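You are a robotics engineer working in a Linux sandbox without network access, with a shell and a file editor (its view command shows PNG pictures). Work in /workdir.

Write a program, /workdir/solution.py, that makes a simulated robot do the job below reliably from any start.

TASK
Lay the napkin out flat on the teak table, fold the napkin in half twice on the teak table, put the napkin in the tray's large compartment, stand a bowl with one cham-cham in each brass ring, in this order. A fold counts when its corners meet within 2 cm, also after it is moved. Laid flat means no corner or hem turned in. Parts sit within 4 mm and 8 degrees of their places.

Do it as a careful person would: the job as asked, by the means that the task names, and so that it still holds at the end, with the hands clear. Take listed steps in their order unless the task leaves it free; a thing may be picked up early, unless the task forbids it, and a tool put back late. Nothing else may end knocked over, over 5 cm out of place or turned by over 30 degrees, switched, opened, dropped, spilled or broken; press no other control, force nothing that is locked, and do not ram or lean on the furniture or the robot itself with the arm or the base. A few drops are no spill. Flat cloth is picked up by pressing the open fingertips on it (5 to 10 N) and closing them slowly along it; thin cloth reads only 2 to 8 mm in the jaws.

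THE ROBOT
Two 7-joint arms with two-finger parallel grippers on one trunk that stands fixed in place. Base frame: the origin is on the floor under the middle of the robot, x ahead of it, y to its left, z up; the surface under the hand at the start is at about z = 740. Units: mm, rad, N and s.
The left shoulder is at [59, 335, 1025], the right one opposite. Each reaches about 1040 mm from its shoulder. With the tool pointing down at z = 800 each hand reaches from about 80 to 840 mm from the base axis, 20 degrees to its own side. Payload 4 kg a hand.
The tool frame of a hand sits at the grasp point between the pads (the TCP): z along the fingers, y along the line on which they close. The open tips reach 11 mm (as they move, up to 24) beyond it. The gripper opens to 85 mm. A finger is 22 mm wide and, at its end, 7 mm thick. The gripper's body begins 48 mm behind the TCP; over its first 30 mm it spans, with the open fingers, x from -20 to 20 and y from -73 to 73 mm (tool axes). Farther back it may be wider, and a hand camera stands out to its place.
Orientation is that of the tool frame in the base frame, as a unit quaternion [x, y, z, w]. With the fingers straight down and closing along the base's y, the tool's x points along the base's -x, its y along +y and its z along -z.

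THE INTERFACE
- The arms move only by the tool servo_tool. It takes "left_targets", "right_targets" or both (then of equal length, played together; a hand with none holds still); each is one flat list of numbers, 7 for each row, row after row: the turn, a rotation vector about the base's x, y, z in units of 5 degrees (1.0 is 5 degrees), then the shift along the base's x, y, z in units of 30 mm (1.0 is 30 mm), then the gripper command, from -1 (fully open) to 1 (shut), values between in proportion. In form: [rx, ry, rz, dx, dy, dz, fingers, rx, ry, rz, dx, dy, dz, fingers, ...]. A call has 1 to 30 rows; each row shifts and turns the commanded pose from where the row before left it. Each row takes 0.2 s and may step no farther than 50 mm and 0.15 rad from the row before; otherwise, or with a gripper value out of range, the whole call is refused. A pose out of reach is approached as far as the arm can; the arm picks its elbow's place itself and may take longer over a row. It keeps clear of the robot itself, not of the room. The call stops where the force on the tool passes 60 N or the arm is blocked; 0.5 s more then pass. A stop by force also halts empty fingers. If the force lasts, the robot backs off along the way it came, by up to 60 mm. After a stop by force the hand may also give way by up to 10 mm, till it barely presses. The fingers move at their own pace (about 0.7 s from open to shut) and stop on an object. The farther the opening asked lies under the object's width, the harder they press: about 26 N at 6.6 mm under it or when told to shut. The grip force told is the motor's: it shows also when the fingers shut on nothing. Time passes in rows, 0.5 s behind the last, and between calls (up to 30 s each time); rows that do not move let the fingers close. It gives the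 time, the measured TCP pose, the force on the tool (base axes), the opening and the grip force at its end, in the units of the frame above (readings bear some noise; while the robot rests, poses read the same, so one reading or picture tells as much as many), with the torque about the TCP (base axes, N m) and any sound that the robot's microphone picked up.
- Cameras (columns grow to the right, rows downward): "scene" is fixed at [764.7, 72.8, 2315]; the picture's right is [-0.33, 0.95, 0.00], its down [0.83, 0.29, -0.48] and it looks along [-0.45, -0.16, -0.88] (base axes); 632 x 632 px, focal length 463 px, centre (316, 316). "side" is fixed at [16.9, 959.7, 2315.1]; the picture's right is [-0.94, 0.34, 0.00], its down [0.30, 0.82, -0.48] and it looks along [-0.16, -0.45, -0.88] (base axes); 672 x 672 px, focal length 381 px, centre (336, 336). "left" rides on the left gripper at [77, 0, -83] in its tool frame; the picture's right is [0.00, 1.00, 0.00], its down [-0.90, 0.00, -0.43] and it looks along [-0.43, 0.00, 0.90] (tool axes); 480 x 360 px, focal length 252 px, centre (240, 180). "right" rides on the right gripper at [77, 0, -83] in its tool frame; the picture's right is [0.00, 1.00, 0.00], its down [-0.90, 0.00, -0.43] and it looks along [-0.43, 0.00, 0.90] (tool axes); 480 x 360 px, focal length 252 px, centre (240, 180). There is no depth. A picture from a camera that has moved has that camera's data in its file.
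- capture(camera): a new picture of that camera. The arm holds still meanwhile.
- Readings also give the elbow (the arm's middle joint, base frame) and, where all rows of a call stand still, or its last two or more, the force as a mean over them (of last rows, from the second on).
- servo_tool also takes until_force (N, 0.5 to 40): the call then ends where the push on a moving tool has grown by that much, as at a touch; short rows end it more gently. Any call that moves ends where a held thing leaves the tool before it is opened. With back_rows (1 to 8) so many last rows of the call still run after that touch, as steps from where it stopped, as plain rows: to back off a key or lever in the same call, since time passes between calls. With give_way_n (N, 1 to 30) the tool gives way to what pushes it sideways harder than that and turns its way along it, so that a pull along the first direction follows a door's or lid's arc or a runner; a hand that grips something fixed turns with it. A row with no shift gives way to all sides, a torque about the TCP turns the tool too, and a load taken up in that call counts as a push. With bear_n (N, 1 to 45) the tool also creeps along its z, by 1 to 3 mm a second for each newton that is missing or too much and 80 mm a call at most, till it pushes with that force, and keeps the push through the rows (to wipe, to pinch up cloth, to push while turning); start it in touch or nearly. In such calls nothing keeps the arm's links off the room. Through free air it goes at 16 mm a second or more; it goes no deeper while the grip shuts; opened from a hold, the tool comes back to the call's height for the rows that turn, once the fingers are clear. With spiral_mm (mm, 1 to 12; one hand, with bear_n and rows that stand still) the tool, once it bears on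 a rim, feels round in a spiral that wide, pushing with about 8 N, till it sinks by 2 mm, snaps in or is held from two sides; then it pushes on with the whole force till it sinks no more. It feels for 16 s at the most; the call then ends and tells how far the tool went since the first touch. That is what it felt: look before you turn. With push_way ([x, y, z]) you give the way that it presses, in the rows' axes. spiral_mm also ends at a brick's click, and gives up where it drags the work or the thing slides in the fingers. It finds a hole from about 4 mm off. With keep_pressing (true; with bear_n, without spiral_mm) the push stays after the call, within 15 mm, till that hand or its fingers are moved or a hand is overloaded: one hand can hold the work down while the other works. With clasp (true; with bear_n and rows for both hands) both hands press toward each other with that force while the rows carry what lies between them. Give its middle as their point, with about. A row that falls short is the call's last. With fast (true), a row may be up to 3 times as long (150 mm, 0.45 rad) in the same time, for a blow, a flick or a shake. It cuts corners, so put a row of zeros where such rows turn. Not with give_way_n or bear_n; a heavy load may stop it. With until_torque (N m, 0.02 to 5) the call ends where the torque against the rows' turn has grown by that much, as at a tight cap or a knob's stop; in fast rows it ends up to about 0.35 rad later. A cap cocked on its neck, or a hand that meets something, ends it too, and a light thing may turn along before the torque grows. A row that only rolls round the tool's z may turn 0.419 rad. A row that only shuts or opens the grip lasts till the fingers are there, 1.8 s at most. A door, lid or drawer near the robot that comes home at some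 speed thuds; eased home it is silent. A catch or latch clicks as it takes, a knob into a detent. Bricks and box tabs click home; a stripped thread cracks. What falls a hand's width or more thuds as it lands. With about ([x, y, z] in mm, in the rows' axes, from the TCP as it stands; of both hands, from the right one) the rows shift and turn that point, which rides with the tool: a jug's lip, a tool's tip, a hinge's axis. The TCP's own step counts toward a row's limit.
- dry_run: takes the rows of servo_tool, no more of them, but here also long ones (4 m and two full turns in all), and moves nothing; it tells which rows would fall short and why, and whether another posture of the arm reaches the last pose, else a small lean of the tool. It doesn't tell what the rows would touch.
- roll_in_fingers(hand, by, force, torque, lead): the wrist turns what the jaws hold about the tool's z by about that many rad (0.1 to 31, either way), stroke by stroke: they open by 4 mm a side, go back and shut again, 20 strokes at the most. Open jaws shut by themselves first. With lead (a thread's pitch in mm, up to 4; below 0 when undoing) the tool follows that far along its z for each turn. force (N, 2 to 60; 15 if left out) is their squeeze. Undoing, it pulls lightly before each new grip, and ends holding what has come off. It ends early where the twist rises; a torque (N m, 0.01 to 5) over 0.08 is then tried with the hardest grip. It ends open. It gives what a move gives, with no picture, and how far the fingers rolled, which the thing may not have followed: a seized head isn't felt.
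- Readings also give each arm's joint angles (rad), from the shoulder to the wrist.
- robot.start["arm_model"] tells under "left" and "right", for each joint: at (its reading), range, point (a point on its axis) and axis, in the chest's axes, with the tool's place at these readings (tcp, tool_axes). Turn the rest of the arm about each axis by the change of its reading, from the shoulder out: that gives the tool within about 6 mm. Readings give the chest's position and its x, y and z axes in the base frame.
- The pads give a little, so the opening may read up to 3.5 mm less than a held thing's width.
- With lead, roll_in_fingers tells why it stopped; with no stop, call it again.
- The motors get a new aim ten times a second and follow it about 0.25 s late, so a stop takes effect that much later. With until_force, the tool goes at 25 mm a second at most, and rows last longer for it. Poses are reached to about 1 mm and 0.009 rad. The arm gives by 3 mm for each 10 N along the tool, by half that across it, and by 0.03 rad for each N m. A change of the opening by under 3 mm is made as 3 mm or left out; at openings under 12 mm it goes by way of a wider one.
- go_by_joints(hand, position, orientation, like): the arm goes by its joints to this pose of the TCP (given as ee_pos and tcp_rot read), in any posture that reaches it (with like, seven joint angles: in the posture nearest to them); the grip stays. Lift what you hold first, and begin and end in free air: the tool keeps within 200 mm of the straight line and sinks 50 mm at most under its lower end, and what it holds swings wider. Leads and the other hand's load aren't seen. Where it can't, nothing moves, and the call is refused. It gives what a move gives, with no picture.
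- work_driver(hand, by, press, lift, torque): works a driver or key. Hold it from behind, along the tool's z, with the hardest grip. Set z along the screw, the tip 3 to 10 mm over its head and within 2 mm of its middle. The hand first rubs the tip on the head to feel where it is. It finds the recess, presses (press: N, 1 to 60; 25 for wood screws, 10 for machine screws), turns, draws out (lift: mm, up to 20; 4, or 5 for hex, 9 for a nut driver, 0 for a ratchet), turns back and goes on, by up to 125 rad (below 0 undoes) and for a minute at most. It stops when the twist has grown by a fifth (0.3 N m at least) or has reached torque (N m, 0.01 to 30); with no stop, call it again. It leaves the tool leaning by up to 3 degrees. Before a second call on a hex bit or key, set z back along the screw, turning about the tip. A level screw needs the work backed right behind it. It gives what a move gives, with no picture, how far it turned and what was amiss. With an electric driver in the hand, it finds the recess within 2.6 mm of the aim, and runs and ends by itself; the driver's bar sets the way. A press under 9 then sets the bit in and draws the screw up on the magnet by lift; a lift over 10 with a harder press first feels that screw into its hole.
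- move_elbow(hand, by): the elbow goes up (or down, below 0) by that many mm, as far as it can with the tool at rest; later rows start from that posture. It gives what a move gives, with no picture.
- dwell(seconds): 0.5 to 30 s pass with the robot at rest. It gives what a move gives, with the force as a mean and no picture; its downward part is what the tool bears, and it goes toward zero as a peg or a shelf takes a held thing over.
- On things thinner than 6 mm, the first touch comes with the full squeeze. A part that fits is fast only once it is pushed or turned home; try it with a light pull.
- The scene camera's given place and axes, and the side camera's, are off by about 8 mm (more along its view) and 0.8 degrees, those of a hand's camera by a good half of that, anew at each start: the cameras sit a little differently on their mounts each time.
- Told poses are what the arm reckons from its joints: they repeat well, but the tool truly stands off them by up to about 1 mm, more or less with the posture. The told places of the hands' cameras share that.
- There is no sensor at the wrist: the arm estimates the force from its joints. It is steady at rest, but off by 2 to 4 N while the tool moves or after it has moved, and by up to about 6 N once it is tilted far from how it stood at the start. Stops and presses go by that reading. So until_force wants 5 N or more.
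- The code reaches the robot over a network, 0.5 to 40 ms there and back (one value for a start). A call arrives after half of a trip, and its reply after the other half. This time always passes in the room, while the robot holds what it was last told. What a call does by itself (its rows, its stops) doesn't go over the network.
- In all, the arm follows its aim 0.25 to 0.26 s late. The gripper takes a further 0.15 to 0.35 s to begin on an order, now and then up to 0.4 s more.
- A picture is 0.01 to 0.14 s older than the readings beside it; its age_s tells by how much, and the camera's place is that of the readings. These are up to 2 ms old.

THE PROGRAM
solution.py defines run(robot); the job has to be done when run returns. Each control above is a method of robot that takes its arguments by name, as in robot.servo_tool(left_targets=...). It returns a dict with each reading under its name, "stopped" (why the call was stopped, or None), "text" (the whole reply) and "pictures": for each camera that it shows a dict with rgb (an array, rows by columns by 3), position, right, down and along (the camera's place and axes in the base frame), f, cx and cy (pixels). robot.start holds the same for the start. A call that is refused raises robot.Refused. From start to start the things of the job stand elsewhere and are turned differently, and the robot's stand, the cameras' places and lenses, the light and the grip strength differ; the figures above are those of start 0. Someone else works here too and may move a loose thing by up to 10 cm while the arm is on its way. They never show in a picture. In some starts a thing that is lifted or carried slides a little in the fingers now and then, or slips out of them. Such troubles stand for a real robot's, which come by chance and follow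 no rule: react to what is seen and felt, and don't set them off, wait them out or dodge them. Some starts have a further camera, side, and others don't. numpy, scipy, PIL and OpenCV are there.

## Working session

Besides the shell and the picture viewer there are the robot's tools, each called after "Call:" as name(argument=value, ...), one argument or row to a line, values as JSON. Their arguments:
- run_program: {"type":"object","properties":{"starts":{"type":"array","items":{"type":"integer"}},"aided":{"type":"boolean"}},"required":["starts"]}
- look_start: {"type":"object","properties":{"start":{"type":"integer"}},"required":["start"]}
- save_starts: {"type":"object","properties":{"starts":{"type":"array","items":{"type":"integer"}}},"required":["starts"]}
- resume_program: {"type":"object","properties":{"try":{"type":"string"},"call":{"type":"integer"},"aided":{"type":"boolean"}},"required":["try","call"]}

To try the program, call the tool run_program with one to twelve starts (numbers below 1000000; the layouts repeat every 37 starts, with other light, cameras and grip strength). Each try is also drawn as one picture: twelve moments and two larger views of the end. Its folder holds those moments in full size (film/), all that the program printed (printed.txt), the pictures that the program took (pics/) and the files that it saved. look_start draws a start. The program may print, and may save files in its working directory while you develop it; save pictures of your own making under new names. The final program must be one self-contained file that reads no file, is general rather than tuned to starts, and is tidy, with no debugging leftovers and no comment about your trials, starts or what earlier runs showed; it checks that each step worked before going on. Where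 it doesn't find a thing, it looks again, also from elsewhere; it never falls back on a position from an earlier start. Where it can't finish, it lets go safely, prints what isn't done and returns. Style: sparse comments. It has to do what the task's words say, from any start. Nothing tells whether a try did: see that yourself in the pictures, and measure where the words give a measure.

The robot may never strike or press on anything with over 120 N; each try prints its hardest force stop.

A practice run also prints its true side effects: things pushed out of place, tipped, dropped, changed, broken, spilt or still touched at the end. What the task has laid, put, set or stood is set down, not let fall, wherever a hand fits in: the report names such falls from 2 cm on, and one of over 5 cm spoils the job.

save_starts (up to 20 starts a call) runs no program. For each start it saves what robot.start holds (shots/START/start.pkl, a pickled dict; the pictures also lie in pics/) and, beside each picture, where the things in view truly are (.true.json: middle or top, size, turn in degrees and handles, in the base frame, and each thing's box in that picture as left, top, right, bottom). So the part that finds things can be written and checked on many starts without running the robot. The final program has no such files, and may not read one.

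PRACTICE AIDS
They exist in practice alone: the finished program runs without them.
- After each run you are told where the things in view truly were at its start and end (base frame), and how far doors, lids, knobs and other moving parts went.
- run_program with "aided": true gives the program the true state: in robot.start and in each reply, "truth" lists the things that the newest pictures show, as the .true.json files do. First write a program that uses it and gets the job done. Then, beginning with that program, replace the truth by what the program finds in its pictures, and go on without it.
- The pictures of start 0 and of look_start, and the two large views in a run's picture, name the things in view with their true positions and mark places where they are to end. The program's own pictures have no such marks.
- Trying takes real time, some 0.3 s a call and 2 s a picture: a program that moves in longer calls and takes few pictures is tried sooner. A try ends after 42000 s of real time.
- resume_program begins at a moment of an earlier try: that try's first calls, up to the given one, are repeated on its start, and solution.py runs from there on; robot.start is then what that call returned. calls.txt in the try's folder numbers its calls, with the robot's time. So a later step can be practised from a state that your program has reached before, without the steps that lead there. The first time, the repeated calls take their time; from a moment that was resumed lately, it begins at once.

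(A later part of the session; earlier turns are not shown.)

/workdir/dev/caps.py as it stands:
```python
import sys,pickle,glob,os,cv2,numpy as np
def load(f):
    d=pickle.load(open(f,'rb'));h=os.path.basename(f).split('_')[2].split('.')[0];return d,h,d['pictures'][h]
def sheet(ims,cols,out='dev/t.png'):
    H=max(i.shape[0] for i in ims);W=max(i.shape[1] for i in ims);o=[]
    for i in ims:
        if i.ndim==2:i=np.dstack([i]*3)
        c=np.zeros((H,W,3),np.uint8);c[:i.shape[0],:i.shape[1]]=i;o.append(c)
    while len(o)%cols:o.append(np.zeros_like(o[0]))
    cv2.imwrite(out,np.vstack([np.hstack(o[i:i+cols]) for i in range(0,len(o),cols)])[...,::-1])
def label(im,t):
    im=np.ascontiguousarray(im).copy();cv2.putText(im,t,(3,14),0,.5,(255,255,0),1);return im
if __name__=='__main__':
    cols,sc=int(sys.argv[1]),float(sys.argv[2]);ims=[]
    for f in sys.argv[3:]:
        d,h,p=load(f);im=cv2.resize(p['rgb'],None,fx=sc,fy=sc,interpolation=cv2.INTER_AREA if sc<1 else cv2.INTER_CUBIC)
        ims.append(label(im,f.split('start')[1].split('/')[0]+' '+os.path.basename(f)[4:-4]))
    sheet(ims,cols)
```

```bash
cd /workdir && cat dev/p3.py
```

```text
# ---------------------------------------------------------------- the table

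class Scene:
    """What was last seen on the teak table."""

    def __init__(self, arms):
        self.arms = arms
        self.table = self.tray = self.plate = self.napkin = None
        self.bowls, self.shots, self.serving = [], [], False

    def look_pair(self, centre, spread, distance):
        self.arms.travel({hand: view(hand, np.array([centre[0], centre[1] + spread * side, TABLE]), distance, 90 * side)
                          for hand, side in SIDE.items()})
        return [self.arms.look(hand) for hand in HANDS]

    def look_at(self, hand, at, distance, yaw=None):
        """A plan of the level of this point, from a camera above it."""
        if yaw is None:
            yaw = nearest(yaws(hand, at, self.arms.pose[hand][3], 10), self.arms.pose[hand][3])
        self.arms.travel({hand: view(hand, at, distance, yaw)})
        return Plan([self.arms.look(hand)], at[2], at, 0.5 * distance, distance / 300)

    def look_wide(self, centre):
        self.shots += self.look_pair((np.clip(centre[0] - 60, 450, 640), np.clip(centre[1], -280, 330)), 300, 500)

    def find_top(self):
        """Looks down from above the table's middle, as far as that is known, until the middle stays where it is."""
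        first = [Shot(self.arms.robot.start['pictures'][hand], self.arms.offsets[hand]) for hand in HANDS]
        aim = None
        for blind in ((600, 0), (600, -250), (600, 300), (450, 0)):
            self.table = find_table(Plan(self.shots + first, TABLE, (600, 0), (500, 900), 4))
            centre = blind if self.table is None else self.table.mean(0)
            if aim is not None and norm(np.subtract(centre, aim)) < 90:
                return
            aim = centre
            self.look_wide(aim)
        if self.table is None:
            raise Trouble('the teak table cannot be found')

    def survey(self):
        self.shots = []
        for shift in ((0, 0), (-120, 50), (120, -50)):
            if self.table is None:
                self.find_top()
            else:
                self.look_wide(self.table.mean(0) + shift)
            near = self.table.mean(0) - (70, 0) + shift if self.napkin is None or any(shift) else self.napkin
            self.shots += self.look_pair(near, 95, 340)
            missing = self.take_stock()
            if not missing:
                return
        raise Trouble(f'{missing} cannot be found')

    def take_stock(self):
        """Finds the things in the survey's shots; tells what is missing."""
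        area = self.table.mean(0), (self.table[1] - self.table[0]) / 2 + 30, 1.5
        plan = Plan(self.shots, TRAY_RIM, *area)
        tray, plates = find_tray(plan, inside(self.table, plan.xy, 20)), find_dishes(plan, PLATE_RADIUS, inside(self.table, plan.xy, 30))
        if tray is None or not plates:
            return 'the tray' if plates else 'the plate'
        self.tray, self.plate = tray, plates[0]
        plan = Plan(self.shots, TABLE + BOWL_HEIGHT, *area)
        bowls = find_dishes(plan, BOWL_RADIUS, inside(self.table, plan.xy, 15) & ~plan.within(self.plate, 90))
        bowls = [bowl for bowl in bowls if self.serving or not inside(tray, bowl)]
        if len(bowls) < 2:
            return 'a bowl'
        self.bowls = bowls[:2]
        plan = Plan(self.shots, CLOTH, *area)
        try:
            self.napkin = Cloth(plan, self.off_dishes(plan)).centre
        except Trouble:
            return 'the napkin'

    def dishes(self):
        return [(self.plate, PLATE_RADIUS)] + [(bowl, BOWL_RADIUS) for bowl in self.bowls]

    def off_dishes(self, plan):
        return np.all([inside(self.table, plan.xy, -20)] + [~plan.within(c, radius + 6) for c, radius in self.dishes()], 0)

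    def disturbed(self, shots, cloth):
        """Whether a dish or the tray shows where there was none."""
        for z, radius, known in ((PLATE_RIM, PLATE_RADIUS, [self.plate]), (TABLE + BOWL_HEIGHT, BOWL_RADIUS, self.bowls)):
            plan = Plan(shots, z, self.napkin, 300, 1.5)
            allowed = inside(self.table, plan.xy, 20) & ~inside(self.tray, plan.xy) & (cloth.plan.at(cloth.mask, plan.xy) < 0.5)
            found = find_dishes(plan, radius, allowed & (radius == PLATE_RADIUS or ~plan.within(self.plate, 90)))
            if any(norm(nearest(known, centre) - centre) > 25 for centre in found):
                return True
        return (plan.teal & inside(self.table, plan.xy) & ~inside(self.tray, plan.xy, -25)).sum() * plan.scale ** 2 > 1500

    def look_at_napkin(self, shots=None):
        for distance in (340, 340, 440, 520, 340):
            if distance > 500:
                self.survey()
            shots = shots or self.look_pair(self.napkin, 0.28 * distance, distance)
            with contextlib.suppress(Trouble):
                plan = Plan(shots, CLOTH, self.napkin, 260, 1.0)
                cloth = Cloth(plan, self.off_dishes(plan))
                self.napkin = cloth.centre
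                if cloth.whole:
                    if self.disturbed(shots, cloth):
                        self.survey()
                    return cloth
            shots = None
        raise Trouble('the napkin cannot be seen whole')

    def floor(self, xy):
        if inside(self.tray, xy):
            return TRAY_FLOOR
        return PLATE_FLOOR if norm(xy - self.plate) < PLATE_RADIUS - 10 else TABLE

    def free(self, xy, margin):
        """Whether a place is this far from the table's edges, the dishes and the tray's walls."""
        low, high = self.tray
        compartment = np.array([(high[0] - TRAY_SIZE[1], low[1]), high])
        return (inside(self.table, xy, margin) and all(norm(xy - centre) > radius + margin for centre, radius in self.dishes())
                and (not inside(self.tray, xy, -margin) or inside(compartment, xy, margin + 6)))

    def free_spot(self, bowl, hands, near, leftmost=-np.inf):
        """The free place nearest to a point where these hands can stand and take this bowl."""
        spots = np.mgrid[tuple(slice(low + 65, high - 65, 10) for low, high in self.table.T)].reshape(2, -1).T
        good = ~inside(self.tray, spots, -70) & (spots[:, 1] > leftmost)
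        others = [dish for dish in self.dishes() if norm(dish[0] - bowl) > 30]
        for centre, radius in others + ([] if inside(self.tray, self.napkin) else [(self.napkin, 130)]):
            good &= np.linalg.norm(spots - centre, axis=1) > radius + BOWL_RADIUS + 25
        for hand in hands:
            good &= abs(np.linalg.norm(spots - SHOULDER[hand][:2], axis=1) - 485) < 205
        if not good.any():
            raise Trouble('there is no free place for a bowl')
        return nearest(spots[good], near)


def inside(box, xy, margin=0):
    return ((xy > box[0] + margin) & (xy < box[1] - margin)).all(-1)


def nearer_hand(xy):
    return 'left' if xy[1] > 0 else 'right'


# ---------------------------------------------------------------- bowls and sweets

class Server:
    """Moves the dishes and the cham-chams."""

    def __init__(self, scene):
        self.scene, self.arms = scene, scene.arms
        self.rings, self.taken_from = [], {}

    def find_bowl(self, hand, index, yaw=None):
        """Looks into a bowl and notes its place; tells how many cham-chams it holds."""
        bowls = self.scene.bowls
        for distance in (210, 380, 210):
            rim = self.scene.floor(bowls[index]) + BOWL_HEIGHT
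            plan = self.scene.look_at(hand, np.append(bowls[index], rim), distance, yaw)
            found = find_dishes(plan, BOWL_RADIUS, ~plan.within(bowls[1 - index], 50) & ~plan.within(self.scene.plate, 70))
            if found:
                moved, bowls[index] = norm(found[0] - bowls[index]), found[0]
                if moved < 25 and distance < 300:
                    plan = Plan(plan.shots, rim - 14, found[0], 60, 0.8)
                    return len(find_sweets(plan, plan.within(found[0], 19)))
        raise Trouble('a bowl is not where it was')

    def find_loose_sweet(self):
        """The hand for a cham-cham that is in no bowl, its centre and its heading."""
        scene = self.scene

        def loose(plan):
            allowed = [inside(scene.table, plan.xy)] + [~plan.within(bowl, BOWL_RADIUS + 8) for bowl in scene.bowls]
            return find_sweets(plan, np.all(allowed, 0))

        def places():
            yield scene.plate
            scene.survey()
            plan = Plan(scene.shots, TABLE + 12, scene.table.mean(0), (scene.table[1] - scene.table[0]) / 2, 1.5)
            yield from (centre for centre, _ in loose(plan))
            yield from (scene.plate, *scene.bowls, (scene.plate + np.mean(scene.bowls, 0)) / 2)

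        for place in places():
            hand = nearer_hand(place + (0, 100))
            for distance in (270, 190, 190):
                found = loose(scene.look_at(hand, np.append(place, scene.floor(place) + SWEET_HEIGHT / 2), distance))
                if not found:
                    break
                centre, along = min(found, key=lambda sweet: norm(sweet[0] - place))
                if distance < 200 and norm(centre - place) < 15:
                    return hand, centre, along
                place = centre
        raise Trouble('no loose cham-cham can be found')

    def take(self, hand, grip, squeezed, thickness):
        """Comes down round a thing, grips it and lifts it just clear of the dishes."""
        arms = self.arms
        above = leaned(hand, changed(grip, z=TABLE + 65))
        arms.move({hand: above}, {hand: changed(grip, z=grip[2] + 22), 'step': 22}, {hand: grip, 'step': 11})
        self.taken_from[hand] = grip
        arms.move({hand: changed(grip, width=squeezed), 'rows': 3}, rest=2)
        if abs(arms.width(hand) - thickness) > 4:
            raise Trouble('the grip missed')
        lift = TABLE + CARRY - self.scene.floor(grip[:2])
        arms.move({hand: changed(grip, z=grip[2] + lift, width=squeezed), 'step': 14})

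    def carry(self, hand, to):
        arms = self.arms
        thickness = arms.width(hand)
        arms.move(*(dict(leg, step=32) for leg in arms.route(arms.pose, {hand: to})), rest=2)
        if arms.width(hand) < thickness - 2:
            raise Trouble('a thing has slipped out')

    def set_down(self, hand, at):
        held = self.arms.pose[hand][6]
        self.arms.move({hand: changed(at, z=at[2] + 7, width=held), 'step': 14},
                       {hand: changed(at, width=held), 'step': 4}, rest=2)
        self.taken_from.pop(hand, None)
        self.arms.move({hand: at, 'rows': 3}, {}, {hand: changed(at, z=at[2] + 30), 'step': 15})

    def put_back(self):
        """Returns whatever a hand still holds to where it came from."""
        for hand, grip in list(self.taken_from.items()):
            del self.taken_from[hand]
            held = self.arms.pose[hand]
            if self.arms.width(hand) > held[6] + 1.5:
                height = grip[2] + TABLE + CARRY - self.scene.floor(grip[:2])
                self.arms.move({hand: changed(held, z=height), 'step': 14})
                self.carry(hand, changed(grip, z=height, width=held[6]))
                self.set_down(hand, grip)

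    def fill(self, index):
        """Sees to it that a bowl holds a cham-cham."""
        scene, arms = self.scene, self.arms
        if self.find_bowl(nearer_hand(scene.bowls[index]), index):
            return
        hand, centre, along = self.find_loose_sweet()
        bowl = scene.bowls[index]
        yaw = nearest(yaws(hand, centre, along, 180), arms.pose[hand][3])
        grip = leaned(hand, pose(centre, scene.floor(centre) + 5, yaw, 40), most=16)
        arms.travel({hand: changed(grip, z=CLEAR)})
        self.take(hand, grip, SWEET_WIDTH - 3, SWEET_WIDTH)
        yaw = nearest(yaws(hand, bowl, yaw, 10), yaw)
        self.carry(hand, leaned(hand, changed(arms.pose[hand], bowl + 45 * way(yaw) - centre) + (0, 0, 0, yaw - grip[3], 0, 0, 0)))
        plan = Plan([arms.look(hand)], scene.floor(bowl) + BOWL_HEIGHT, bowl, 90, 0.8)
        found = find_dishes(plan, BOWL_RADIUS, plan.within(bowl, 40))
        if not found:
            raise Trouble('a bowl is not where it was')
        scene.bowls[index] = found[0]
        down = leaned(hand, pose(found[0], scene.floor(bowl) + 9.5, yaw, 34), most=16)
        self.carry(hand, changed(down, z=arms.pose[hand][2], width=arms.pose[hand][6]))
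        self.set_down(hand, down)
        if not self.find_bowl(hand, index):
            raise Trouble('the cham-cham is not in the bowl')

    def bowl_grips(self, hand, index, goal):
        """Poses for taking a bowl and for standing it at the goal, leaning alike so that it stays level."""
        scene = self.scene
        others = [dish for k, dish in enumerate(scene.dishes()) if k != index + 1]

        def options(place, lean):
            for yaw in yaws(hand, place, 0, 15):
                grip = pose(place, scene.floor(place) + 15, yaw, OPEN, lean * way(yaw))
                fingers = [place + side * 46 * way(yaw + 90) for side in (1, -1)]
                free = all(norm(finger - centre) > radius + 13 for finger in fingers for centre, radius in others)
                across = not inside(scene.tray, place) or abs(way(yaw)[0]) > 0.6
                if free and across and reaches(hand, grip) and reaches(hand, changed(grip, z=grip[2] + CARRY)):
                    yield grip

        for lean in sorted(range(-15, 16, 3), key=abs):
            pairs = list(itertools.product(options(scene.bowls[index], lean), options(goal, lean)))
            if pairs:
                return min(pairs, key=lambda pair: abs(pair[0][3] - pair[1][3]) + 0.3 * abs(pair[1][3] - 160 * SIDE[hand]))

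    def move_bowl(self, hand, index, goal, ring=None):
        scene, arms = self.scene, self.arms
        grips = self.bowl_grips(hand, index, goal)
        if grips:
            sweets = self.find_bowl(hand, index, grips[0][3])
            grips = self.bowl_grips(hand, index, goal)
        if not grips:
            raise Trouble('a bowl cannot be gripped')
        grip, down = grips
        arms.travel({hand: changed(grip, z=CLEAR)})
        self.take(hand, grip, 68, 2 * BOWL_RADIUS)
        held = changed(down, z=arms.pose[hand][2], width=68)
        if ring is not None:
            self.carry(hand, leaned(hand, changed(held, 50 * way(held[3]))))
            found = find_rings(Plan([arms.look(hand)], RING_TOP, goal, 85, 0.5))
            if not found or norm(nearest(found, goal) - goal) > 30:
                raise Trouble('a ring is not where it was')
            goal = self.rings[ring] = nearest(found, goal)
        self.carry(hand, changed(held, goal - held[:2]))
        plan = Plan([arms.look(hand, past_fingers=True)], TABLE + CARRY + BOWL_HEIGHT, goal, 60, 0.5)
        seen = plan.peaks(plan.ovals(BOWL_RADIUS, BOWL_RADIUS)[0] * plan.within(goal, 16), 0.3, 50)
        slide = ((seen[0] - goal) @ way(held[3])) * way(held[3]) if seen else 0
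        self.set_down(hand, changed(down, goal - slide - down[:2]))
        scene.bowls[index] = goal
        if self.find_bowl(hand, index, down[3]) < sweets:
            raise Trouble('a cham-cham has left its bowl')

    def find_places(self):
        """Notes the rings; one that a bowl hides is taken to be where it was, unless the tray has moved."""
        scene = self.scene
        middle = np.array([scene.tray[0, 0] + 55, scene.tray[:, 1].mean(), RING_TOP])
        hand = nearer_hand(middle)
        for yaw in (90, 270, 180):
            self.arms.travel({hand: view(hand, middle, 300, yaw * SIDE[hand])})
            rings = find_rings(Plan([self.arms.look(hand)], RING_TOP, middle, (110, 130), 0.6))
            for bowl in scene.bowls:
                if inside(scene.tray, bowl) and all(norm(bowl - ring) > 50 for ring in rings):
                    rings.append(nearest([ring for ring in self.rings if norm(ring - bowl) < 25] or [bowl], bowl))
            if len(rings) == 2:
                self.rings = sorted(rings, key=lambda ring: ring[1])
                return
        raise Trouble('the rings cannot be found')

    def stand(self, index, ring):
        """Takes a bowl to a ring, by way of the table where no hand reaches both, until it sits in its middle."""
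        scene = self.scene
        for _ in range(4):
            bowl, goal = scene.bowls[index], self.rings[ring]
            hands = [hand for hand in (nearer_hand(goal), OTHER[nearer_hand(goal)]) if self.bowl_grips(hand, index, goal)]
            if not hands:
                self.move_bowl(nearer_hand(bowl), index, scene.free_spot(bowl, HANDS, (bowl + goal) / 2))
                continue
            self.move_bowl(hands[0], index, goal, ring)
            if norm(scene.bowls[index] - self.rings[ring]) < 3.2:
                return
        raise Trouble('a bowl does not sit in its ring')

    def serve(self):
        scene = self.scene
        scene.survey()
        for index in (0, 1):
            self.fill(index)
        self.find_places()
        scene.serving = True
        order = min(((0, 1), (1, 0)), key=lambda order: sum(
            np.sqrt(norm(scene.bowls[index] - ring)) for index, ring in zip(order, self.rings)))
        for ring, index in enumerate(order):
            if norm(scene.bowls[index] - self.rings[ring]) > 3.2:
                self.stand(index, ring)
        for ring, index in enumerate(order):
            sweets = self.find_bowl(nearer_hand(self.rings[ring]), index)
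            if sweets != 1 or norm(scene.bowls[index] - self.rings[ring]) > 6:
                raise Trouble('a ring is not served')

    def push_plate(self, by):
        """Slides the plate to the left with shut fingers."""
        hand = 'left'
        plan = self.scene.look_at(hand, np.append(self.scene.plate, PLATE_RIM), 300, 180)
        found = find_dishes(plan, PLATE_RADIUS)
        if not found or norm(found[0] - self.scene.plate) > 15:
            raise Trouble('the plate is not where it was')
        start = leaned(hand, pose(found[0] - (0, PLATE_RADIUS + 17), TABLE + 7, 180, 0))
        end = leaned(hand, changed(start, (0, by + 9)))
        self.arms.travel({hand: changed(start, z=CLEAR)})
        self.arms.move({hand: changed(start, z=TABLE + 35)}, {hand: start, 'step': 14}, {hand: end, 'step': 5}, {},
                       {hand: changed(end, (0, -8)), 'step': 8})
        self.scene.plate = found[0] + (0, by)
```

```bash
cd /workdir && grep -n "def spread" -A42 dev/p4_028.py | head -120; grep -n "def laying" -A14 dev/p4_028.py; grep -n "def lay\b" -A22 dev/p4_028.py; ls runs | tail -40
```

```text
158:    def spread(self, tips, toward_robot):
159-        """Hangs the napkin up by two tips and lays it out."""
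160-        grips = self.corner_grips(tips)
161-        if grips is None:
162-            raise Trouble('the corners cannot be pinched')
163-        self.pinch(grips, shifts={hand: PINCH / 2 * way(grip[3] + 90 * SIDE[hand]) for hand, grip in grips.items()})
164-        held = [self.arms.pose[hand][:2] for hand in HANDS]
165-        hold = Hold({hand: 180 * side for hand, side in SIDE.items()}, np.clip(norm(held[0] - held[1]) / 2 - 6, 70, 93))
166-        ahead, hanging = way(180 * toward_robot), NAPKIN - 25
167-        end = np.array([self.front + (14 if toward_robot else NAPKIN), self.lane])
168-        start = end - (hanging + LAY_DRAG) * ahead
169-        here = np.mean(held, 0)
170-        self.arms.move(hold.at((here[0] + 0.3 * (start[0] - here[0]), self.lane), 150), hold.at(start, NAPKIN + 20, step=36))
171-        self.stretch(hold, start, NAPKIN + 20)
172-        self.arms.move(*hold.laying(end, ahead, hanging, LAY_DRAG, 14))
173-        if not toward_robot:
174-            self.arms.move(dict(hold.at(end, 14, 42), rows=4), {}, {}, hold.at(end, 60, 42))
175-            return
176-        self.arms.move(hold.at(end, -DIP, step=7), {},
177-                       *(hold.wider(width / 2).at(end, -DIP, width) for width in range(7, 43, 7)), {}, {},
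178-                       hold.wider(21 + PULL).at(end, -DIP, 42, step=4), {}, hold.wider(21 + PULL).at(end, 60, 42))
179-
180-    def toss(self, cloth):
181-        """Lifts the napkin by one tip and draws it out, so that it lies in a new way."""
182-        tips = sorted(cloth.corners, key=lambda tip: any(norm(tip.place - place) < 15 for place in self.tried) - tip.square)
183-        for tip, hand in itertools.product(tips, (nearer_hand(cloth.centre), OTHER[nearer_hand(cloth.centre)])):
184-            for _, grip in sorted(self.tip_grips(cloth, hand, tip), key=lambda option: abs(option[0])):
185-                self.tried = [tip.place] + self.tried[:3]
186-                self.pinch({hand: grip})
187-                return self.draw_out({hand: grip})
188-        raise Trouble('the napkin offers no place to pinch')
189-
190-    def draw_out(self, grips):
191-        hold, end = holding(grips, 0), np.array([self.front + 300, self.lane])
192-        if len(grips) == 2:
193-            hold.half = min(hold.half, NAPKIN / 2 - 20)
194-        self.arms.move(hold.at(end - (250, 0), 200), *hold.laying(end, way(0), 330, -50, 14))
195-        self.arms.move(hold.at(end, 14, 40), {}, {}, hold.at(end + (20, 0), 60, 40))
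196-
197-    def let_go(self):
198-        """Lays down cloth that a hand still holds."""
199-        grips = {hand: p for hand, p in self.arms.pose.items() if p[6] < 1 and self.arms.width(hand) > 0.5}
200-        if grips and min(p[2] for p in grips.values()) > CLOTH + 40:
30:    def laying(self, end, ahead, hanging, drag, low):
31-        """Legs that brush the hanging edge on to the table and lay the rest after it, ending low over the end."""
32-        curve = ((0, 1.1), (0.2, 0.92), (0.42, 0.78), (0.64, 0.58), (0.83, 0.35), (0.95, 0.16), (1, 0))
33-        return [self.at(end - (1 - done) * (hanging + drag) * ahead, max(height * hanging, low), step=25 if done < 0.9 else 14)
34-                for done, height in curve]
35-
36-
37-class Folder:
38-    """Spreads, folds and stows the napkin."""
39-
40-    def __init__(self, scene, server):
41-        self.scene, self.arms, self.server = scene, scene.arms, server
42-        self.pushed, self.tried = 0.0, []
43-
44-    @property
020_start27
020_start3
020_start50
020_start6
020_start8
021_start38
021_start41
021_start42
021_start43
021_start45
021_start47
021_start51
021_start54
021_start59
021_start64
021_start77
021_start87
022_start77
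023_start77
024_start77
025_start77
026_start77
027_start77
028_start77
029_start59
030_start59
031_start59
032_start59
033_start445
033_start446
033_start449
033_start452
033_start453
033_start454
033_start457
033_start461
033_start465
033_start466
033_start469
033_start471
```

```bash
cd /workdir && python3 dev/cl.py 6 260 runs/021_start77 runs/021_start41 runs/021_start87 runs/021_start54 runs/021_start59 ; cat dev/cl.py
```

```text
import sys,glob,pickle,cv2,numpy as np
sys.path.insert(0,'/workdir/dev')
from caps import sheet,label
cols,size=int(sys.argv[1]),int(sys.argv[2]);ims=[]
for r in sys.argv[3:]:
    fs=sorted(glob.glob(r+'/cloth_*.pkl')) if not r.endswith('.pkl') else [r]
    row=[]
    for f in fs[:cols] if not r.endswith('.pkl') else fs:
        d=pickle.load(open(f,'rb'));im=d['rgb'].astype('f');im=np.ascontiguousarray((255*np.clip(im/np.percentile(im,99),0,1)**.8).astype('u1'))
        px=lambda p:tuple(int(round(v)) for v in (np.array(p[:2])-d['origin'])[::-1])
        for p,s,t in d['corners']:
            cv2.circle(im,px(p),4,(0,255,0) if s>.85 and t>.5 else (255,255,0),-1)
            cv2.putText(im,f'{s*100:.0f}/{t*100:.0f}',px(p+[-8,-25]),0,.55,(0,0,0),3);cv2.putText(im,f'{s*100:.0f}/{t*100:.0f}',px(p+[-8,-25]),0,.55,(255,255,255),1)
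        if d['truth']:
            for q in d['truth'][0]['own_corners']: cv2.circle(im,px(q),8,(255,0,255),2)
        im=im[40:-40,40:-40]
        row.append(label(cv2.resize(im,(size,size),interpolation=cv2.INTER_AREA),f.split('start')[1].split('/')[0]+' '+f[-6:-4]+' '+d['after']+(' %.2f'%d['truth'][0]['lies_open'] if d['truth'] else '')))
    ims+=row+([np.zeros((size,size,3),'u1')]*(cols-len(row)) if not r.endswith('.pkl') else [])
sheet(ims,cols)
```

View /workdir/dev/t.png

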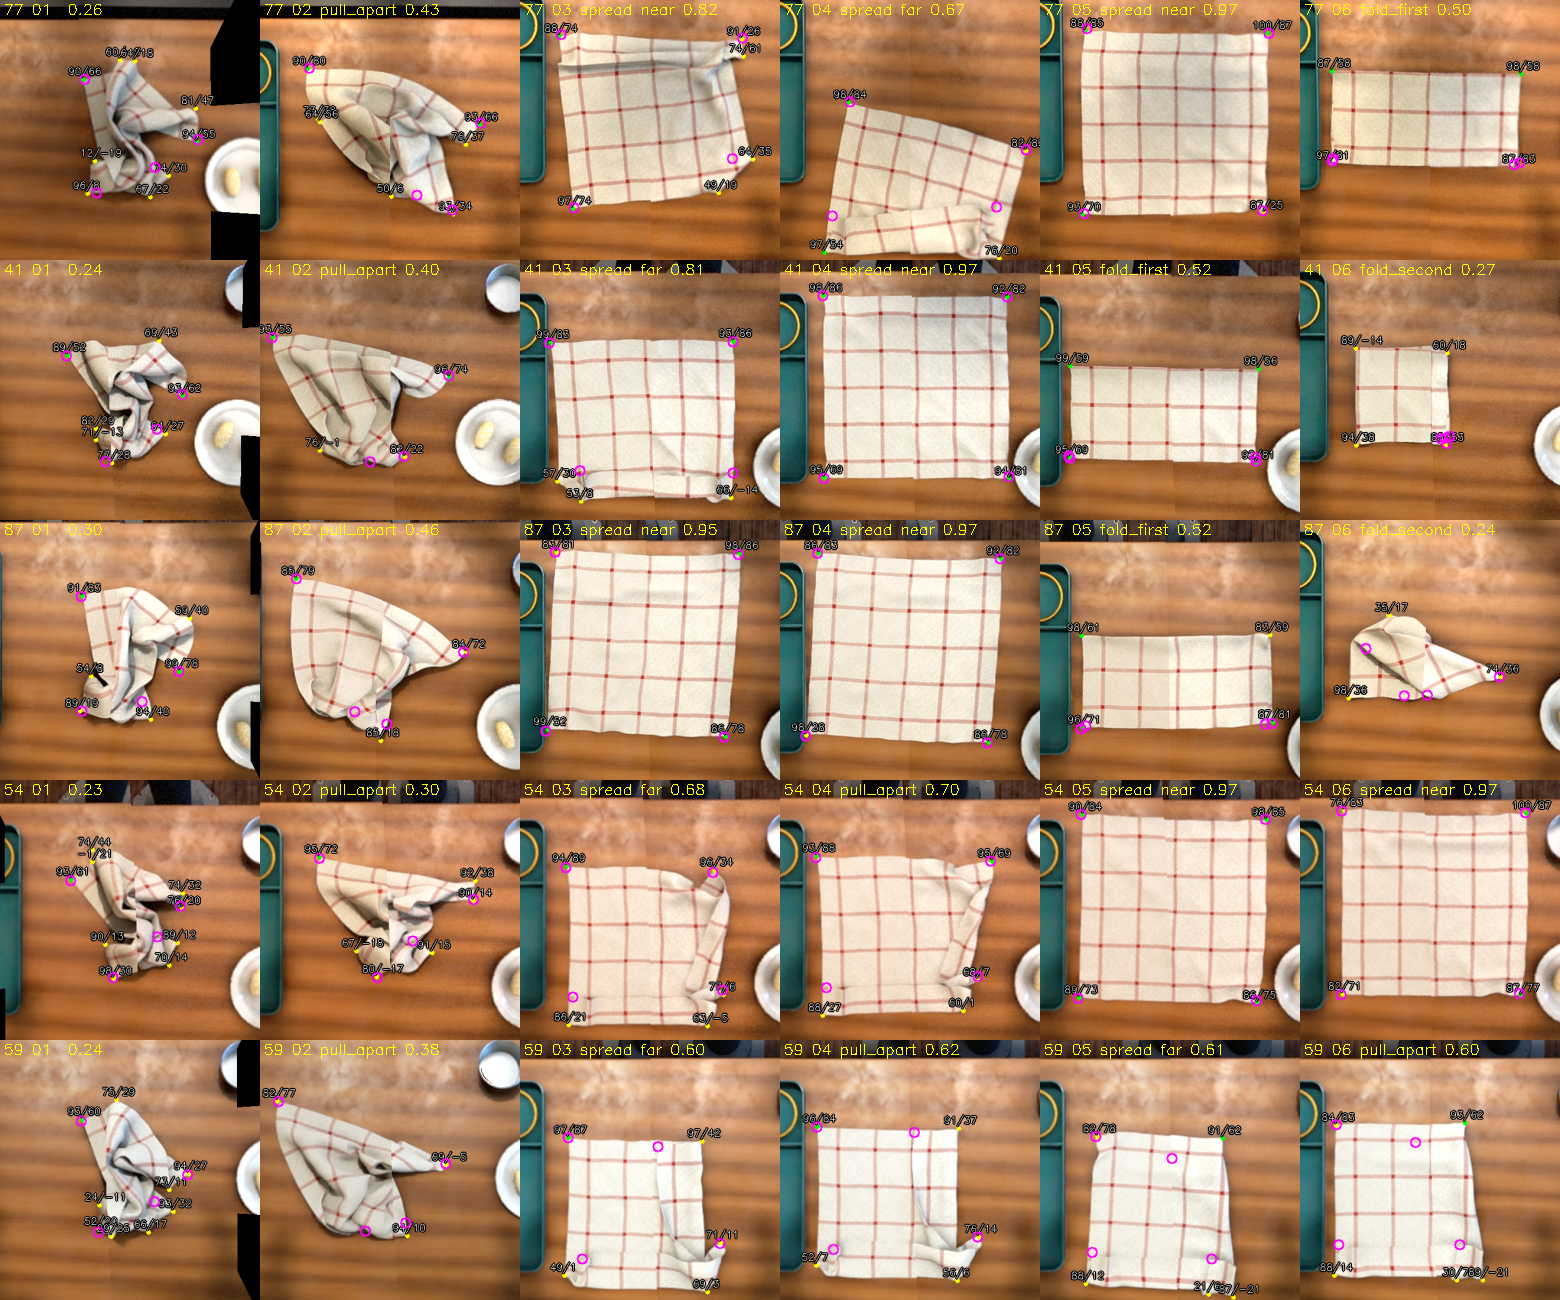

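```bash
cd /workdir && python3 - <<'E'
import pickle
d=pickle.load(open('runs/021_start77/cloth_03.pkl','rb'))
print(d['truth'])
E
grep -n "LAY_DRAG\|DIP\b" dev/*.py | head
```

```text
[{'name': 'napkin', 'centre': [422.0, -12.0, 743.0], 'corners': [[299.0, 134.0, 741.0], [293.0, -173.0, 741.0], [586.0, -151.0, 741.0], [506.0, 147.0, 741.0]], 'top_z': 764.0, 'own_corners': [[586.0, -151.0, 741.0], [503.0, 117.0, 741.0], [299.0, 134.0, 741.0], [293.0, -173.0, 741.0]], 'lies_open': 0.82}]
dev/p1n.py:30:PINCH, PRESS, DIP, PULL = 46.0, 7.5, 1.5, 5
dev/p1n.py:31:PULL_TURN, PULL_OUT, LAY_DRAG = 0.5, 20, 55
dev/p4_020.py:160:        start = end - (hanging + LAY_DRAG) * ahead
dev/p4_020.py:165:            self.arms.move(*hold.laying(end, ahead, hanging, LAY_DRAG, 30), {}, hold.at(end - BACK * ahead, 0, step=10))
dev/p4_020.py:170:            self.arms.move(*hold.laying(end, ahead, hanging, LAY_DRAG, 14))
dev/p4_028.py:168:        start = end - (hanging + LAY_DRAG) * ahead
dev/p4_028.py:172:        self.arms.move(*hold.laying(end, ahead, hanging, LAY_DRAG, 14))
dev/p4_028.py:176:        self.arms.move(hold.at(end, -DIP, step=7), {},
dev/p4_028.py:177:                       *(hold.wider(width / 2).at(end, -DIP, width) for width in range(7, 43, 7)), {}, {},
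dev/p4_028.py:178:                       hold.wider(21 + PULL).at(end, -DIP, 42, step=4), {}, hold.wider(21 + PULL).at(end, 60, 42))
```

```bash
cd /workdir && python3 dev/cl.py 7 228 runs/033_start445 runs/033_start446 runs/033_start449 runs/033_start453 runs/033_start454 runs/033_start461 runs/033_start465
```

```text
(no output)
```

View /workdir/dev/t.png

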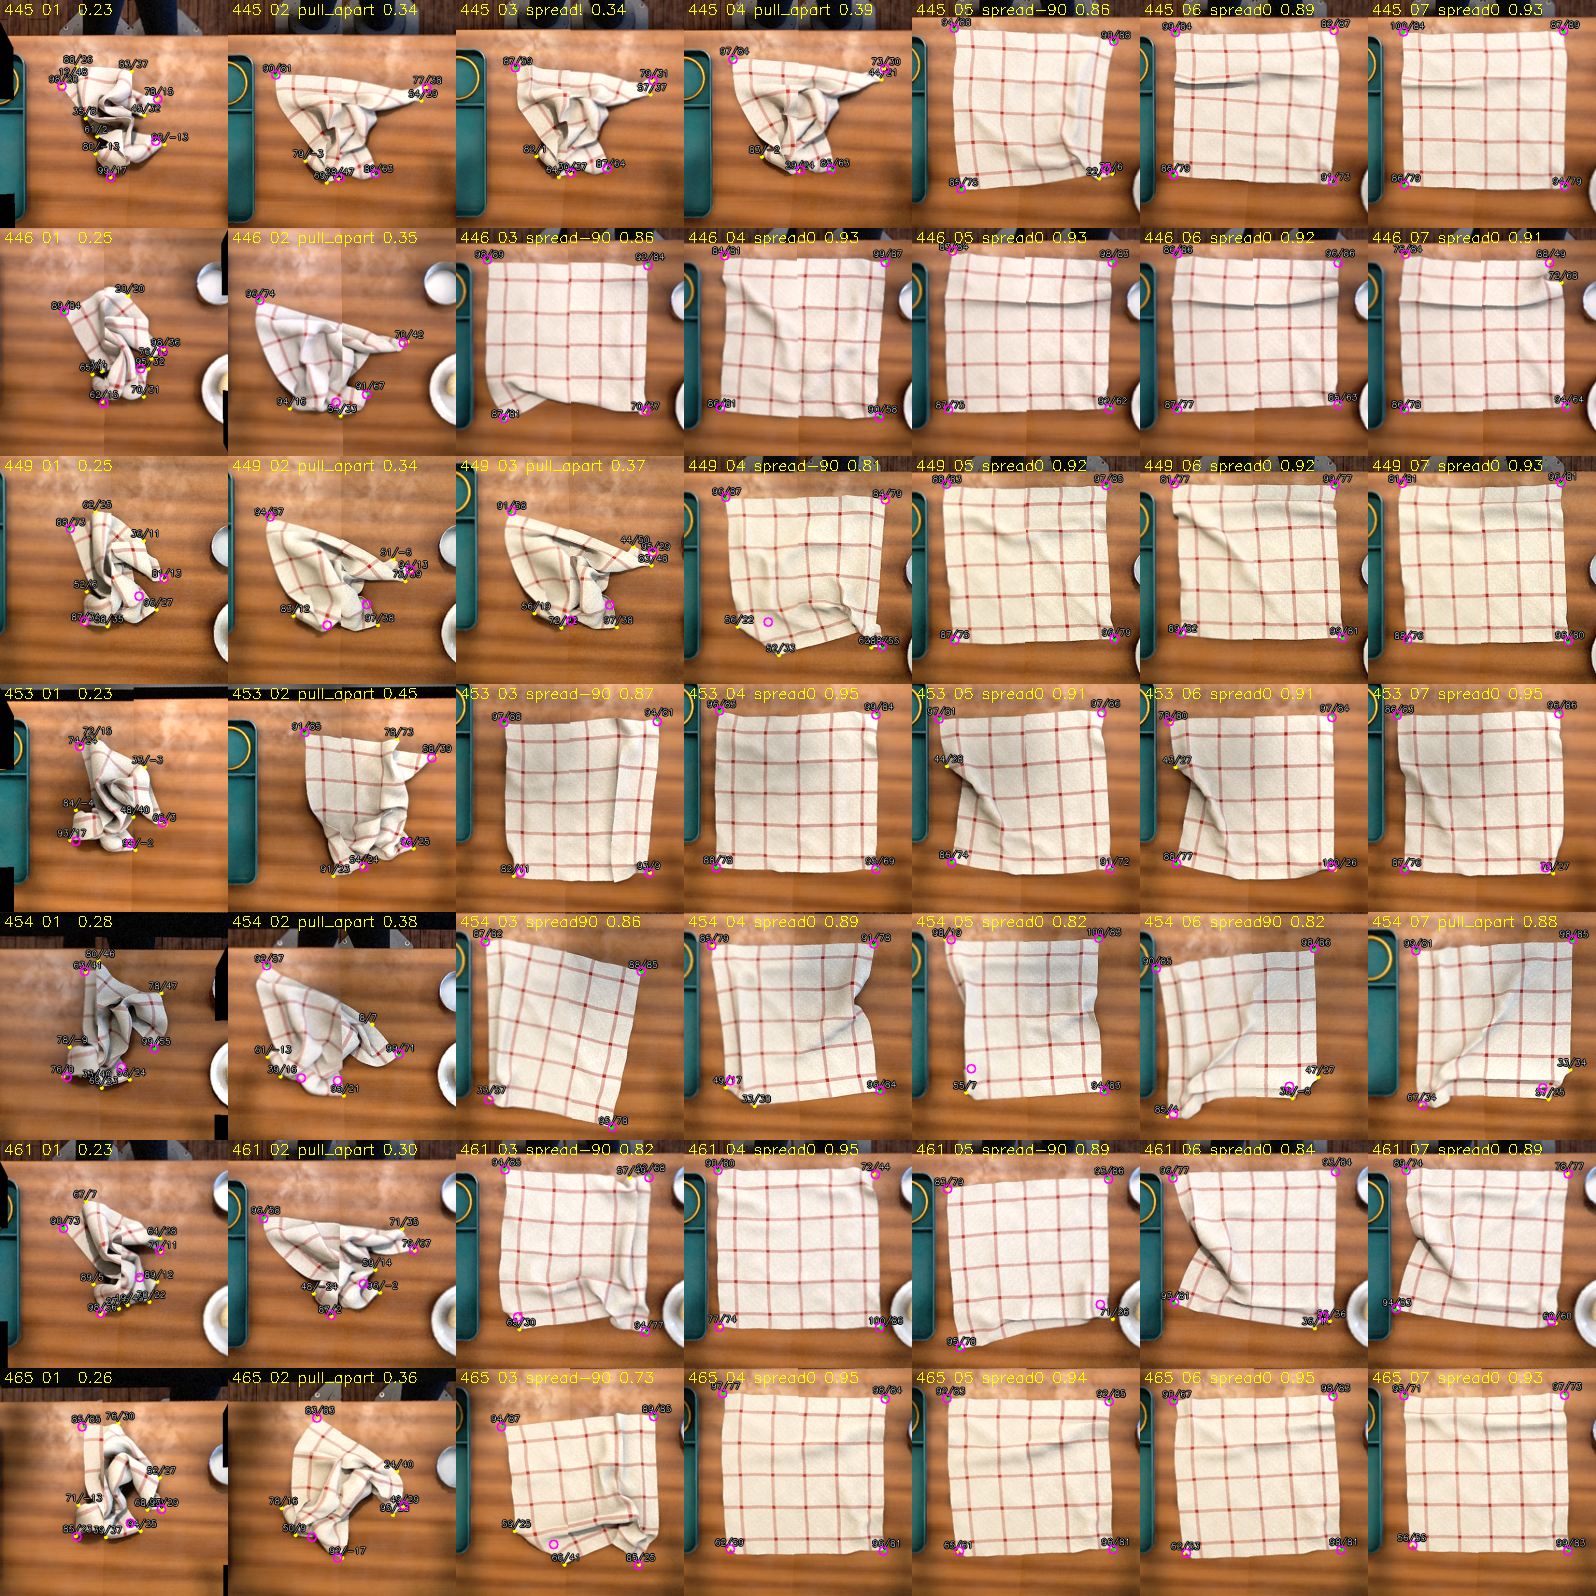

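```bash
cd /workdir && for r in runs/033_start*; do echo $r $(tail -1 $r/log.txt) $(grep -o "^ *#[0-9]* servo [0-9.]*" $r/log.txt | tail -1); done; grep -n "> spread" runs/033_start446/log.txt; awk 'NR>=96 && NR<=135' runs/033_start446/log.txt | cut -c1-230; nproc; free -g
```

```text
runs/033_start445 real 1271 #92 servo 164.0
runs/033_start446 real 1556 #104 servo 198.6
runs/033_start449 real 1964 #132 servo 249.4
runs/033_start452 real 1237 #83 servo 164.3
runs/033_start453 real 1740 #117 servo 211.7
runs/033_start454 real 1519 #98 servo 184.5
runs/033_start457 real 1153 #73 servo 164.6
runs/033_start461 real 1676 #107 servo 203.9
runs/033_start465 real 1778 #120 servo 217.2
runs/033_start466 real 2051 #114 servo 226.8
runs/033_start469 real 1415 #96 servo 178.8
runs/033_start471 real 1641 #110 servo 202.3
25:> spread {'left': array([508.9, -32.2, 741.4, 151.6,   0. ,   0. ,  46. ]), 'right': array([ 452.1, -258.4,  741.4, -192.8,    0. ,    0. ,   46. ])} -90
49:> spread {'left': array([343.8, -37.6, 741.4, 181. ,   0. ,   0. ,  46. ]), 'right': array([ 338.5, -285.1,  741.4, -180.3,    0. ,    0. ,   46. ])} 0
71:> spread {'left': array([335.8, -19.4, 741.4, 177.5,   0. ,   0. ,  46. ]), 'right': array([ 332.9, -268. ,  741.4, -183.6,    0. ,    0. ,   46. ])} 0
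94:> spread {'left': array([335.4, -22.8, 741.4, 176.6,   0. ,   0. ,  46. ]), 'right': array([ 325.6, -270.8,  741.4, -185.1,    0. ,    0. ,   46. ])} 0
118:> spread {'left': array([335.5, -25.7, 741.4, 178.4,   0. ,   0. ,  46. ]), 'right': array([ 330.1, -277.3,  741.4, -182.8,    0. ,    0. ,   46. ])} 0
  #69 servo 135.2 l [338.  -21.8 862. ] F[-0.4 -0.9 -1.5] w45.5/0.0 r [ 330.1 -271.   862.7] F[ 1.4 -0.4  1.6] w46.4/0.2  
  #70 servo 136.5 l [337.7 -21.7 789.5] F[ 1.3 -1.2 -0.5] w45.5/0.1 r [ 328.9 -270.4  789.6] F[0.  0.6 0.9] w46.4/0.0  
  #71 servo 138.0 l [338.  -22.  762.9] F[-1.7 -0.8  3.7] w45.5/0.5 r [ 329.4 -270.7  762.7] F[-0.3 -2.   4.3] w46.8/0.5  
  #72 servo 141.0 l [336.7 -45.4 765.2] F[-0.7  0.5  5. ] w2.3/6.0 r [ 331.8 -248.8  765.1] F[-1.4 -4.6 10.5] w2.0/30.2  
  #73 servo 141.9 l [336.  -44.5 770.3] F[-1.6 -0.7 -1.2] w2.3/6.9 r [ 331.4 -247.5  770.3] F[-0.8 -0.6  1.6] w2.0/29.2  
  #74 servo 142.8 l [336.6 -44.8 787.4] F[-0.5 -0.8 -1. ] w2.3/5.7 r [ 331.6 -247.9  787.5] F[-0.9 -1.4  1.8] w2.0/29.4  
 #75 servo 145.5 l [ 481.7  -63.8 1096.4] F[-0.1 -1.6 -1.2] w2.3/5.7 r [ 483.6 -249.8 1096.5] F[ 0.6 -0.6  1.5] w2.0/29.9  
 #76 servo 146.2 l [ 482.6  -59.4 1096.4] F[-0.4 -1.4 -1. ] w2.3/6.6 r [ 483.8 -253.6 1096.1] F[ 0.5 -1.   2.5] w2.0/29.0  
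 #77 servo 146.9 l [ 482.5  -55.7 1096.5] F[-0.6 -0.2 -0.8] w2.3/6.4 r [ 483.5 -257.9 1096.1] F[-0.7  0.9  2.6] w2.0/28.9  
 #78 servo 147.6 l [ 482.3  -51.3 1095.9] F[-0.7 -1.4 -0.3] w2.3/5.9 r [ 483.8 -262.1 1096.2] F[-0.8  1.1  2.7] w2.0/29.5  
 #79 servo 148.3 l [ 481.9  -47.6 1095.6] F[-1.8 -0.5 -0.5] w2.3/5.8 r [ 484.  -266.  1096.2] F[-1.5  0.9  2.3] w2.0/29.7  
 #80 servo 149.0 l [ 482.   -44.4 1096. ] F[-0.8 -1.1 -0.7] w2.3/6.2 r [ 483.8 -269.4 1096.2] F[-1.   1.9  2.4] w2.0/30.0  
 #81 servo 149.8 l [ 481.   -42.5 1095.7] F[-0.2 -5.5 -0.8] w2.3/6.3 r [ 483.9 -270.9 1096.4] F[-0.2  5.7  2. ] w2.0/29.7  
 #82 servo 156.3 l [357.4 -43.5 811.7] F[ 0.3 -3.  -1.2] w2.3/5.8 r [ 358.5 -270.2  811.4] F[1.2 2.4 2.5] w2.0/29.5  
 #83 servo 161.0 l [340.8 -17.3 824.5] F[-0.4 -0.8 -0.8] w41.6/0.1 r [ 342.2 -297.   825. ] F[-0.2 -0.7  2.9] w42.5/0.0  
> look_at_napkin
 #84 servo 161.7 l [340.6 -17.6 863.6] F[-0.4 -1.4 -2. ] w41.6/0.2 r [ 342.5 -295.8  863.5] F[-0.5 -0.8  2.4] w42.5/0.0  
 #85 servo 164.8 l [482.7  -0.1 985.5] F[-0.4 -0.9 -0.8] w84.8/0.0 r [ 484.2 -313.9  985.7] F[-1.  -0.5  0.6] w85.1/0.0  
 #86 cap_012_left_look_at_napkin.pkl
 #87 cap_013_right_look_at_napkin.pkl
= cloth [ 464.1 -156. ] area 0.963 True flat False rect [302.4 322.6] quad [[316, -316], [619, -310], [602, 2], [322, 5]] [([315, -308], 0.86, 0.86), ([614, -305], 0.87, 0.77), ([600, 10], 0.85, 0.63), ([322, 6], 0.96, 0.86)]
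= TRUE [[309, -306, 741], [610, -305, 743], [600, 5, 741], [327, 5, 743]] 0.92 768.0 meet [301, 310, 273, 312, 426, 420]
> spread {'left': array([335.5, -25.7, 741.4, 178.4,   0. ,   0. ,  46. ]), 'right': array([ 330.1, -277.3,  741.4, -182.8,    0. ,    0. ,   46. ])} 0
 > pinch {'left': array([335.5, -25.7, 741.4, 178.4,   0. ,   0. ,  46. ]), 'right': array([ 330.1, -277.3,  741.4, -182.8,    0. ,    0. ,   46. ])} {'left': array([-0., -1.]), 'right': array([0., 1.])}
  #88 servo 169.2 l [338.7 -24.4 862.8] F[-0.6 -0.2 -0.3] w45.5/0.2 r [ 334.9 -277.3  862.4] F[0.  1.5 2.3] w46.4/0.0  
  #89 servo 170.5 l [338.1 -24.5 789.6] F[-0.6 -1.  -1.8] w45.5/0.0 r [ 334.1 -277.5  790.1] F[ 1.8 -0.4  3.2] w46.4/0.0  
  #90 servo 172.0 l [338.7 -25.1 762.9] F[ 1.  -0.1  1.4] w45.5/0.5 r [ 334.7 -277.3  762.7] F[-0.1  0.8  5.9] w46.4/0.3  
  #91 servo 174.5 l [338.6 -47.5 765.3] F[-0.3  2.2  5.9] w2.0/35.7 r [ 335.7 -255.1  765. ] F[-0.1 -1.7 10. ] w2.0/35.8  
  #92 servo 175.4 l [337.6 -48.1 770.4] F[ 0.5 -0.2 -0.5] w2.0/35.5 r [ 335.5 -254.3  770.1] F[ 1.  -0.2  1.7] w2.0/35.8  
  #93 servo 176.3 l [337.6 -47.9 787.4] F[-0.1  0.1 -1.6] w2.0/35.3 r [ 335.9 -253.9  787.3] F[0.  0.8 2.9] w2.0/35.8  
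 #94 servo 179.2 l [ 482.3  -63.6 1097. ] F[-0.2 -0.6 -1.2] w2.0/35.7 r [ 484.3 -250.4 1096. ] F[ 0.1 -0.4  2.6] w2.0/35.8  
 #95 servo 179.9 l [ 481.8  -59.6 1096.7] F[-0.2 -1.1 -1.8] w2.0/36.1 r [ 484.3 -254.4 1096.4] F[0.7 0.2 3.1] w2.0/36.0  
 #96 servo 180.6 l [ 482.1  -55.7 1096.3] F[-0.1 -0.9 -1.6] w2.0/35.5 r [ 484.6 -258.3 1096.5] F[1.4 0.7 3.3] w2.0/36.0  
 #97 servo 181.3 l [ 481.7  -51.8 1097.1] F[ 0.4 -0.4 -1.3] w2.0/35.7 r [ 484.8 -262.  1096.5] F[1.5 0.2 2.1] w2.0/35.8  
 #98 servo 182.0 l [ 481.8  -48.3 1096.6] F[ 0.4 -0.4 -0.7] w2.0/35.6 r [ 484.5 -266.3 1096.7] F[1.4 0.8 2.3] w2.0/35.6  
 #99 servo 182.7 l [ 481.8  -44.4 1096.2] F[-0.3 -1.  -1.2] w2.0/36.2 r [ 484.6 -269.5 1096.5] F[0.5 1.4 1.6] w2.0/36.0  
 #100 servo 183.4 l [ 481.   -42.7 1096.5] F[ 0.2 -5.2 -0.5] w2.0/35.8 r [ 483.9 -271.4 1096.2] F[0.9 4.5 2.1] w2.0/36.2  
 #101 servo 190.0 l [358.  -43.2 812.7] F[ 0.7 -3.5 -1.2] w2.0/35.6 r [ 360.7 -270.3  812. ] F[1.4 3.9 2.3] w2.0/36.4  
 #102 servo 194.7 l [340.8 -16.5 825.4] F[-0.9 -0.2 -1.5] w41.9/0.2 r [ 343.1 -296.9  825. ] F[-1.  -1.2  2.1] w41.9/0.1  
> look_at_napkin
2
               total        used        free      shared  buff/cache   available
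Mem:               3           0           3           0           0           3
Swap:              0           0           0
```

```bash
cd /workdir && ls runs/033_start446/state* && cat dev/emb.py dev/x6.py dev/caps.py && sed -n 1,200p runs/033_start446/calls.txt | sed -n 66,72p | cut -c1-200
```

```text
runs/033_start446/state_14_spread.pkl
runs/033_start446/state_33_spread.pkl
runs/033_start446/state_50_spread.pkl
runs/033_start446/state_68_spread.pkl
runs/033_start446/state_87_spread.pkl
# usage: emb.py state.pkl... -> dev/states.py  (states as literals, keyed by (start, call))
import sys,pickle,base64,re
out={}
for f in sys.argv[1:]:
    s=int(f.split('start')[1].split('/')[0]);out[s]=base64.b64encode(open(f,'rb').read()).decode()
open('/workdir/dev/states.py','w').write('STATES = '+repr(out)+'''
def resumed(robot):
    import base64
    d = pickle.loads(base64.b64decode(STATES[START]))
    arms = Arms.__new__(Arms); arms.robot, arms.reading, arms.offsets, arms.pose = robot, dict(robot.start), d['offsets'], d['pose']; D['arms'] = arms
    scene = Scene(arms)
    for k in ('table', 'tray', 'plate', 'bowls', 'napkin'): setattr(scene, k, d[k])
    return scene, Folder(scene, Server(scene))
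def side_pose(hand, at, direction, distance=300, lean=60):
    d = way(direction); p = pose((0, 0), 0, nearest([direction + 180 + k * 360 for k in (-1, 0, 1)], 180 * SIDE[hand]), OPEN, lean * d)
    tcp, turn = tool_frame(p)
    p[:3] = at - turn.apply(CAMERA_AT + distance * np.array([-0.174, 0, 0.985])) - tcp
    return p
''')
def trial(robot):
    scene, f = resumed(robot); arms = scene.arms
    V = RUN - 29; D['tag'] = f' V{V}'
    cloth = scene.look_at_napkin()
    tips = f.hems(cloth)[0]
    good = max(HANDS, key=lambda h: tips[h].pattern); bad = OTHER[good]
    along = unit(tips[bad].place - tips[good].place); L = norm(tips[bad].place - tips[good].place)
    inward = left_of(along) * SIDE[good]
    force, before, width, turn = [(4, -12, 0, 0), (3, 15, 0, 0), (4, -12, 0, 0), (7, -12, 0, 0)][V % 4]
    start = tips[good].place + (2 * L - NAPKIN - before) * along + 20 * inward
    end = tips[good].place + (NAPKIN + 25) * along + 14 * inward
    log(good, L, start, end)
    grips = {good: leaned(good, pose(tips[good].place + 18 * along + 20 * inward, CLOTH, 230 * SIDE[good], 0)),
             bad: leaned(bad, pose(start, CLOTH, (180 + turn) * SIDE[bad], width))}
    p = f.press(grips, force)
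    p[good] = changed(p[good], z=p[good][2] - 0.33 * (22 - force))
    arms.move(p, rest=2)
    n = int(norm(end - start) / 40)
    for k in range(1, n + 1):
        arms.move({good: p[good], bad: changed(p[bad], (end - start) * k / n), 'step': 8})
    arms.move(raised(arms.pose, 30, step=15))
    D['last'] = 'sweep'
    scene.look_at_napkin()
import sys,pickle,glob,os,cv2,numpy as np
def load(f):
    d=pickle.load(open(f,'rb'));h=os.path.basename(f).split('_')[2].split('.')[0];return d,h,d['pictures'][h]
def sheet(ims,cols,out='dev/t.png'):
    H=max(i.shape[0] for i in ims);W=max(i.shape[1] for i in ims);o=[]
    for i in ims:
        if i.ndim==2:i=np.dstack([i]*3)
        c=np.zeros((H,W,3),np.uint8);c[:i.shape[0],:i.shape[1]]=i;o.append(c)
    while len(o)%cols:o.append(np.zeros_like(o[0]))
    cv2.imwrite(out,np.vstack([np.hstack(o[i:i+cols]) for i in range(0,len(o),cols)])[...,::-1])
def label(im,t):
    im=np.ascontiguousarray(im).copy();cv2.putText(im,t,(3,14),0,.5,(255,255,0),1);return im
if __name__=='__main__':
    cols,sc=int(sys.argv[1]),float(sys.argv[2]);ims=[]
    for f in sys.argv[3:]:
        d,h,p=load(f);im=cv2.resize(p['rgb'],None,fx=sc,fy=sc,interpolation=cv2.INTER_AREA if sc<1 else cv2.INTER_CUBIC)
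        ims.append(label(im,f.split('start')[1].split('/')[0]+' '+os.path.basename(f)[4:-4]))
    sheet(ims,cols)
66 130.8 s servo_tool
67 130.8 s capture
68 130.8 s capture
69 135.2 s servo_tool
70 136.5 s servo_tool
71 138.0 s servo_tool
72 141.0 s servo_tool
```

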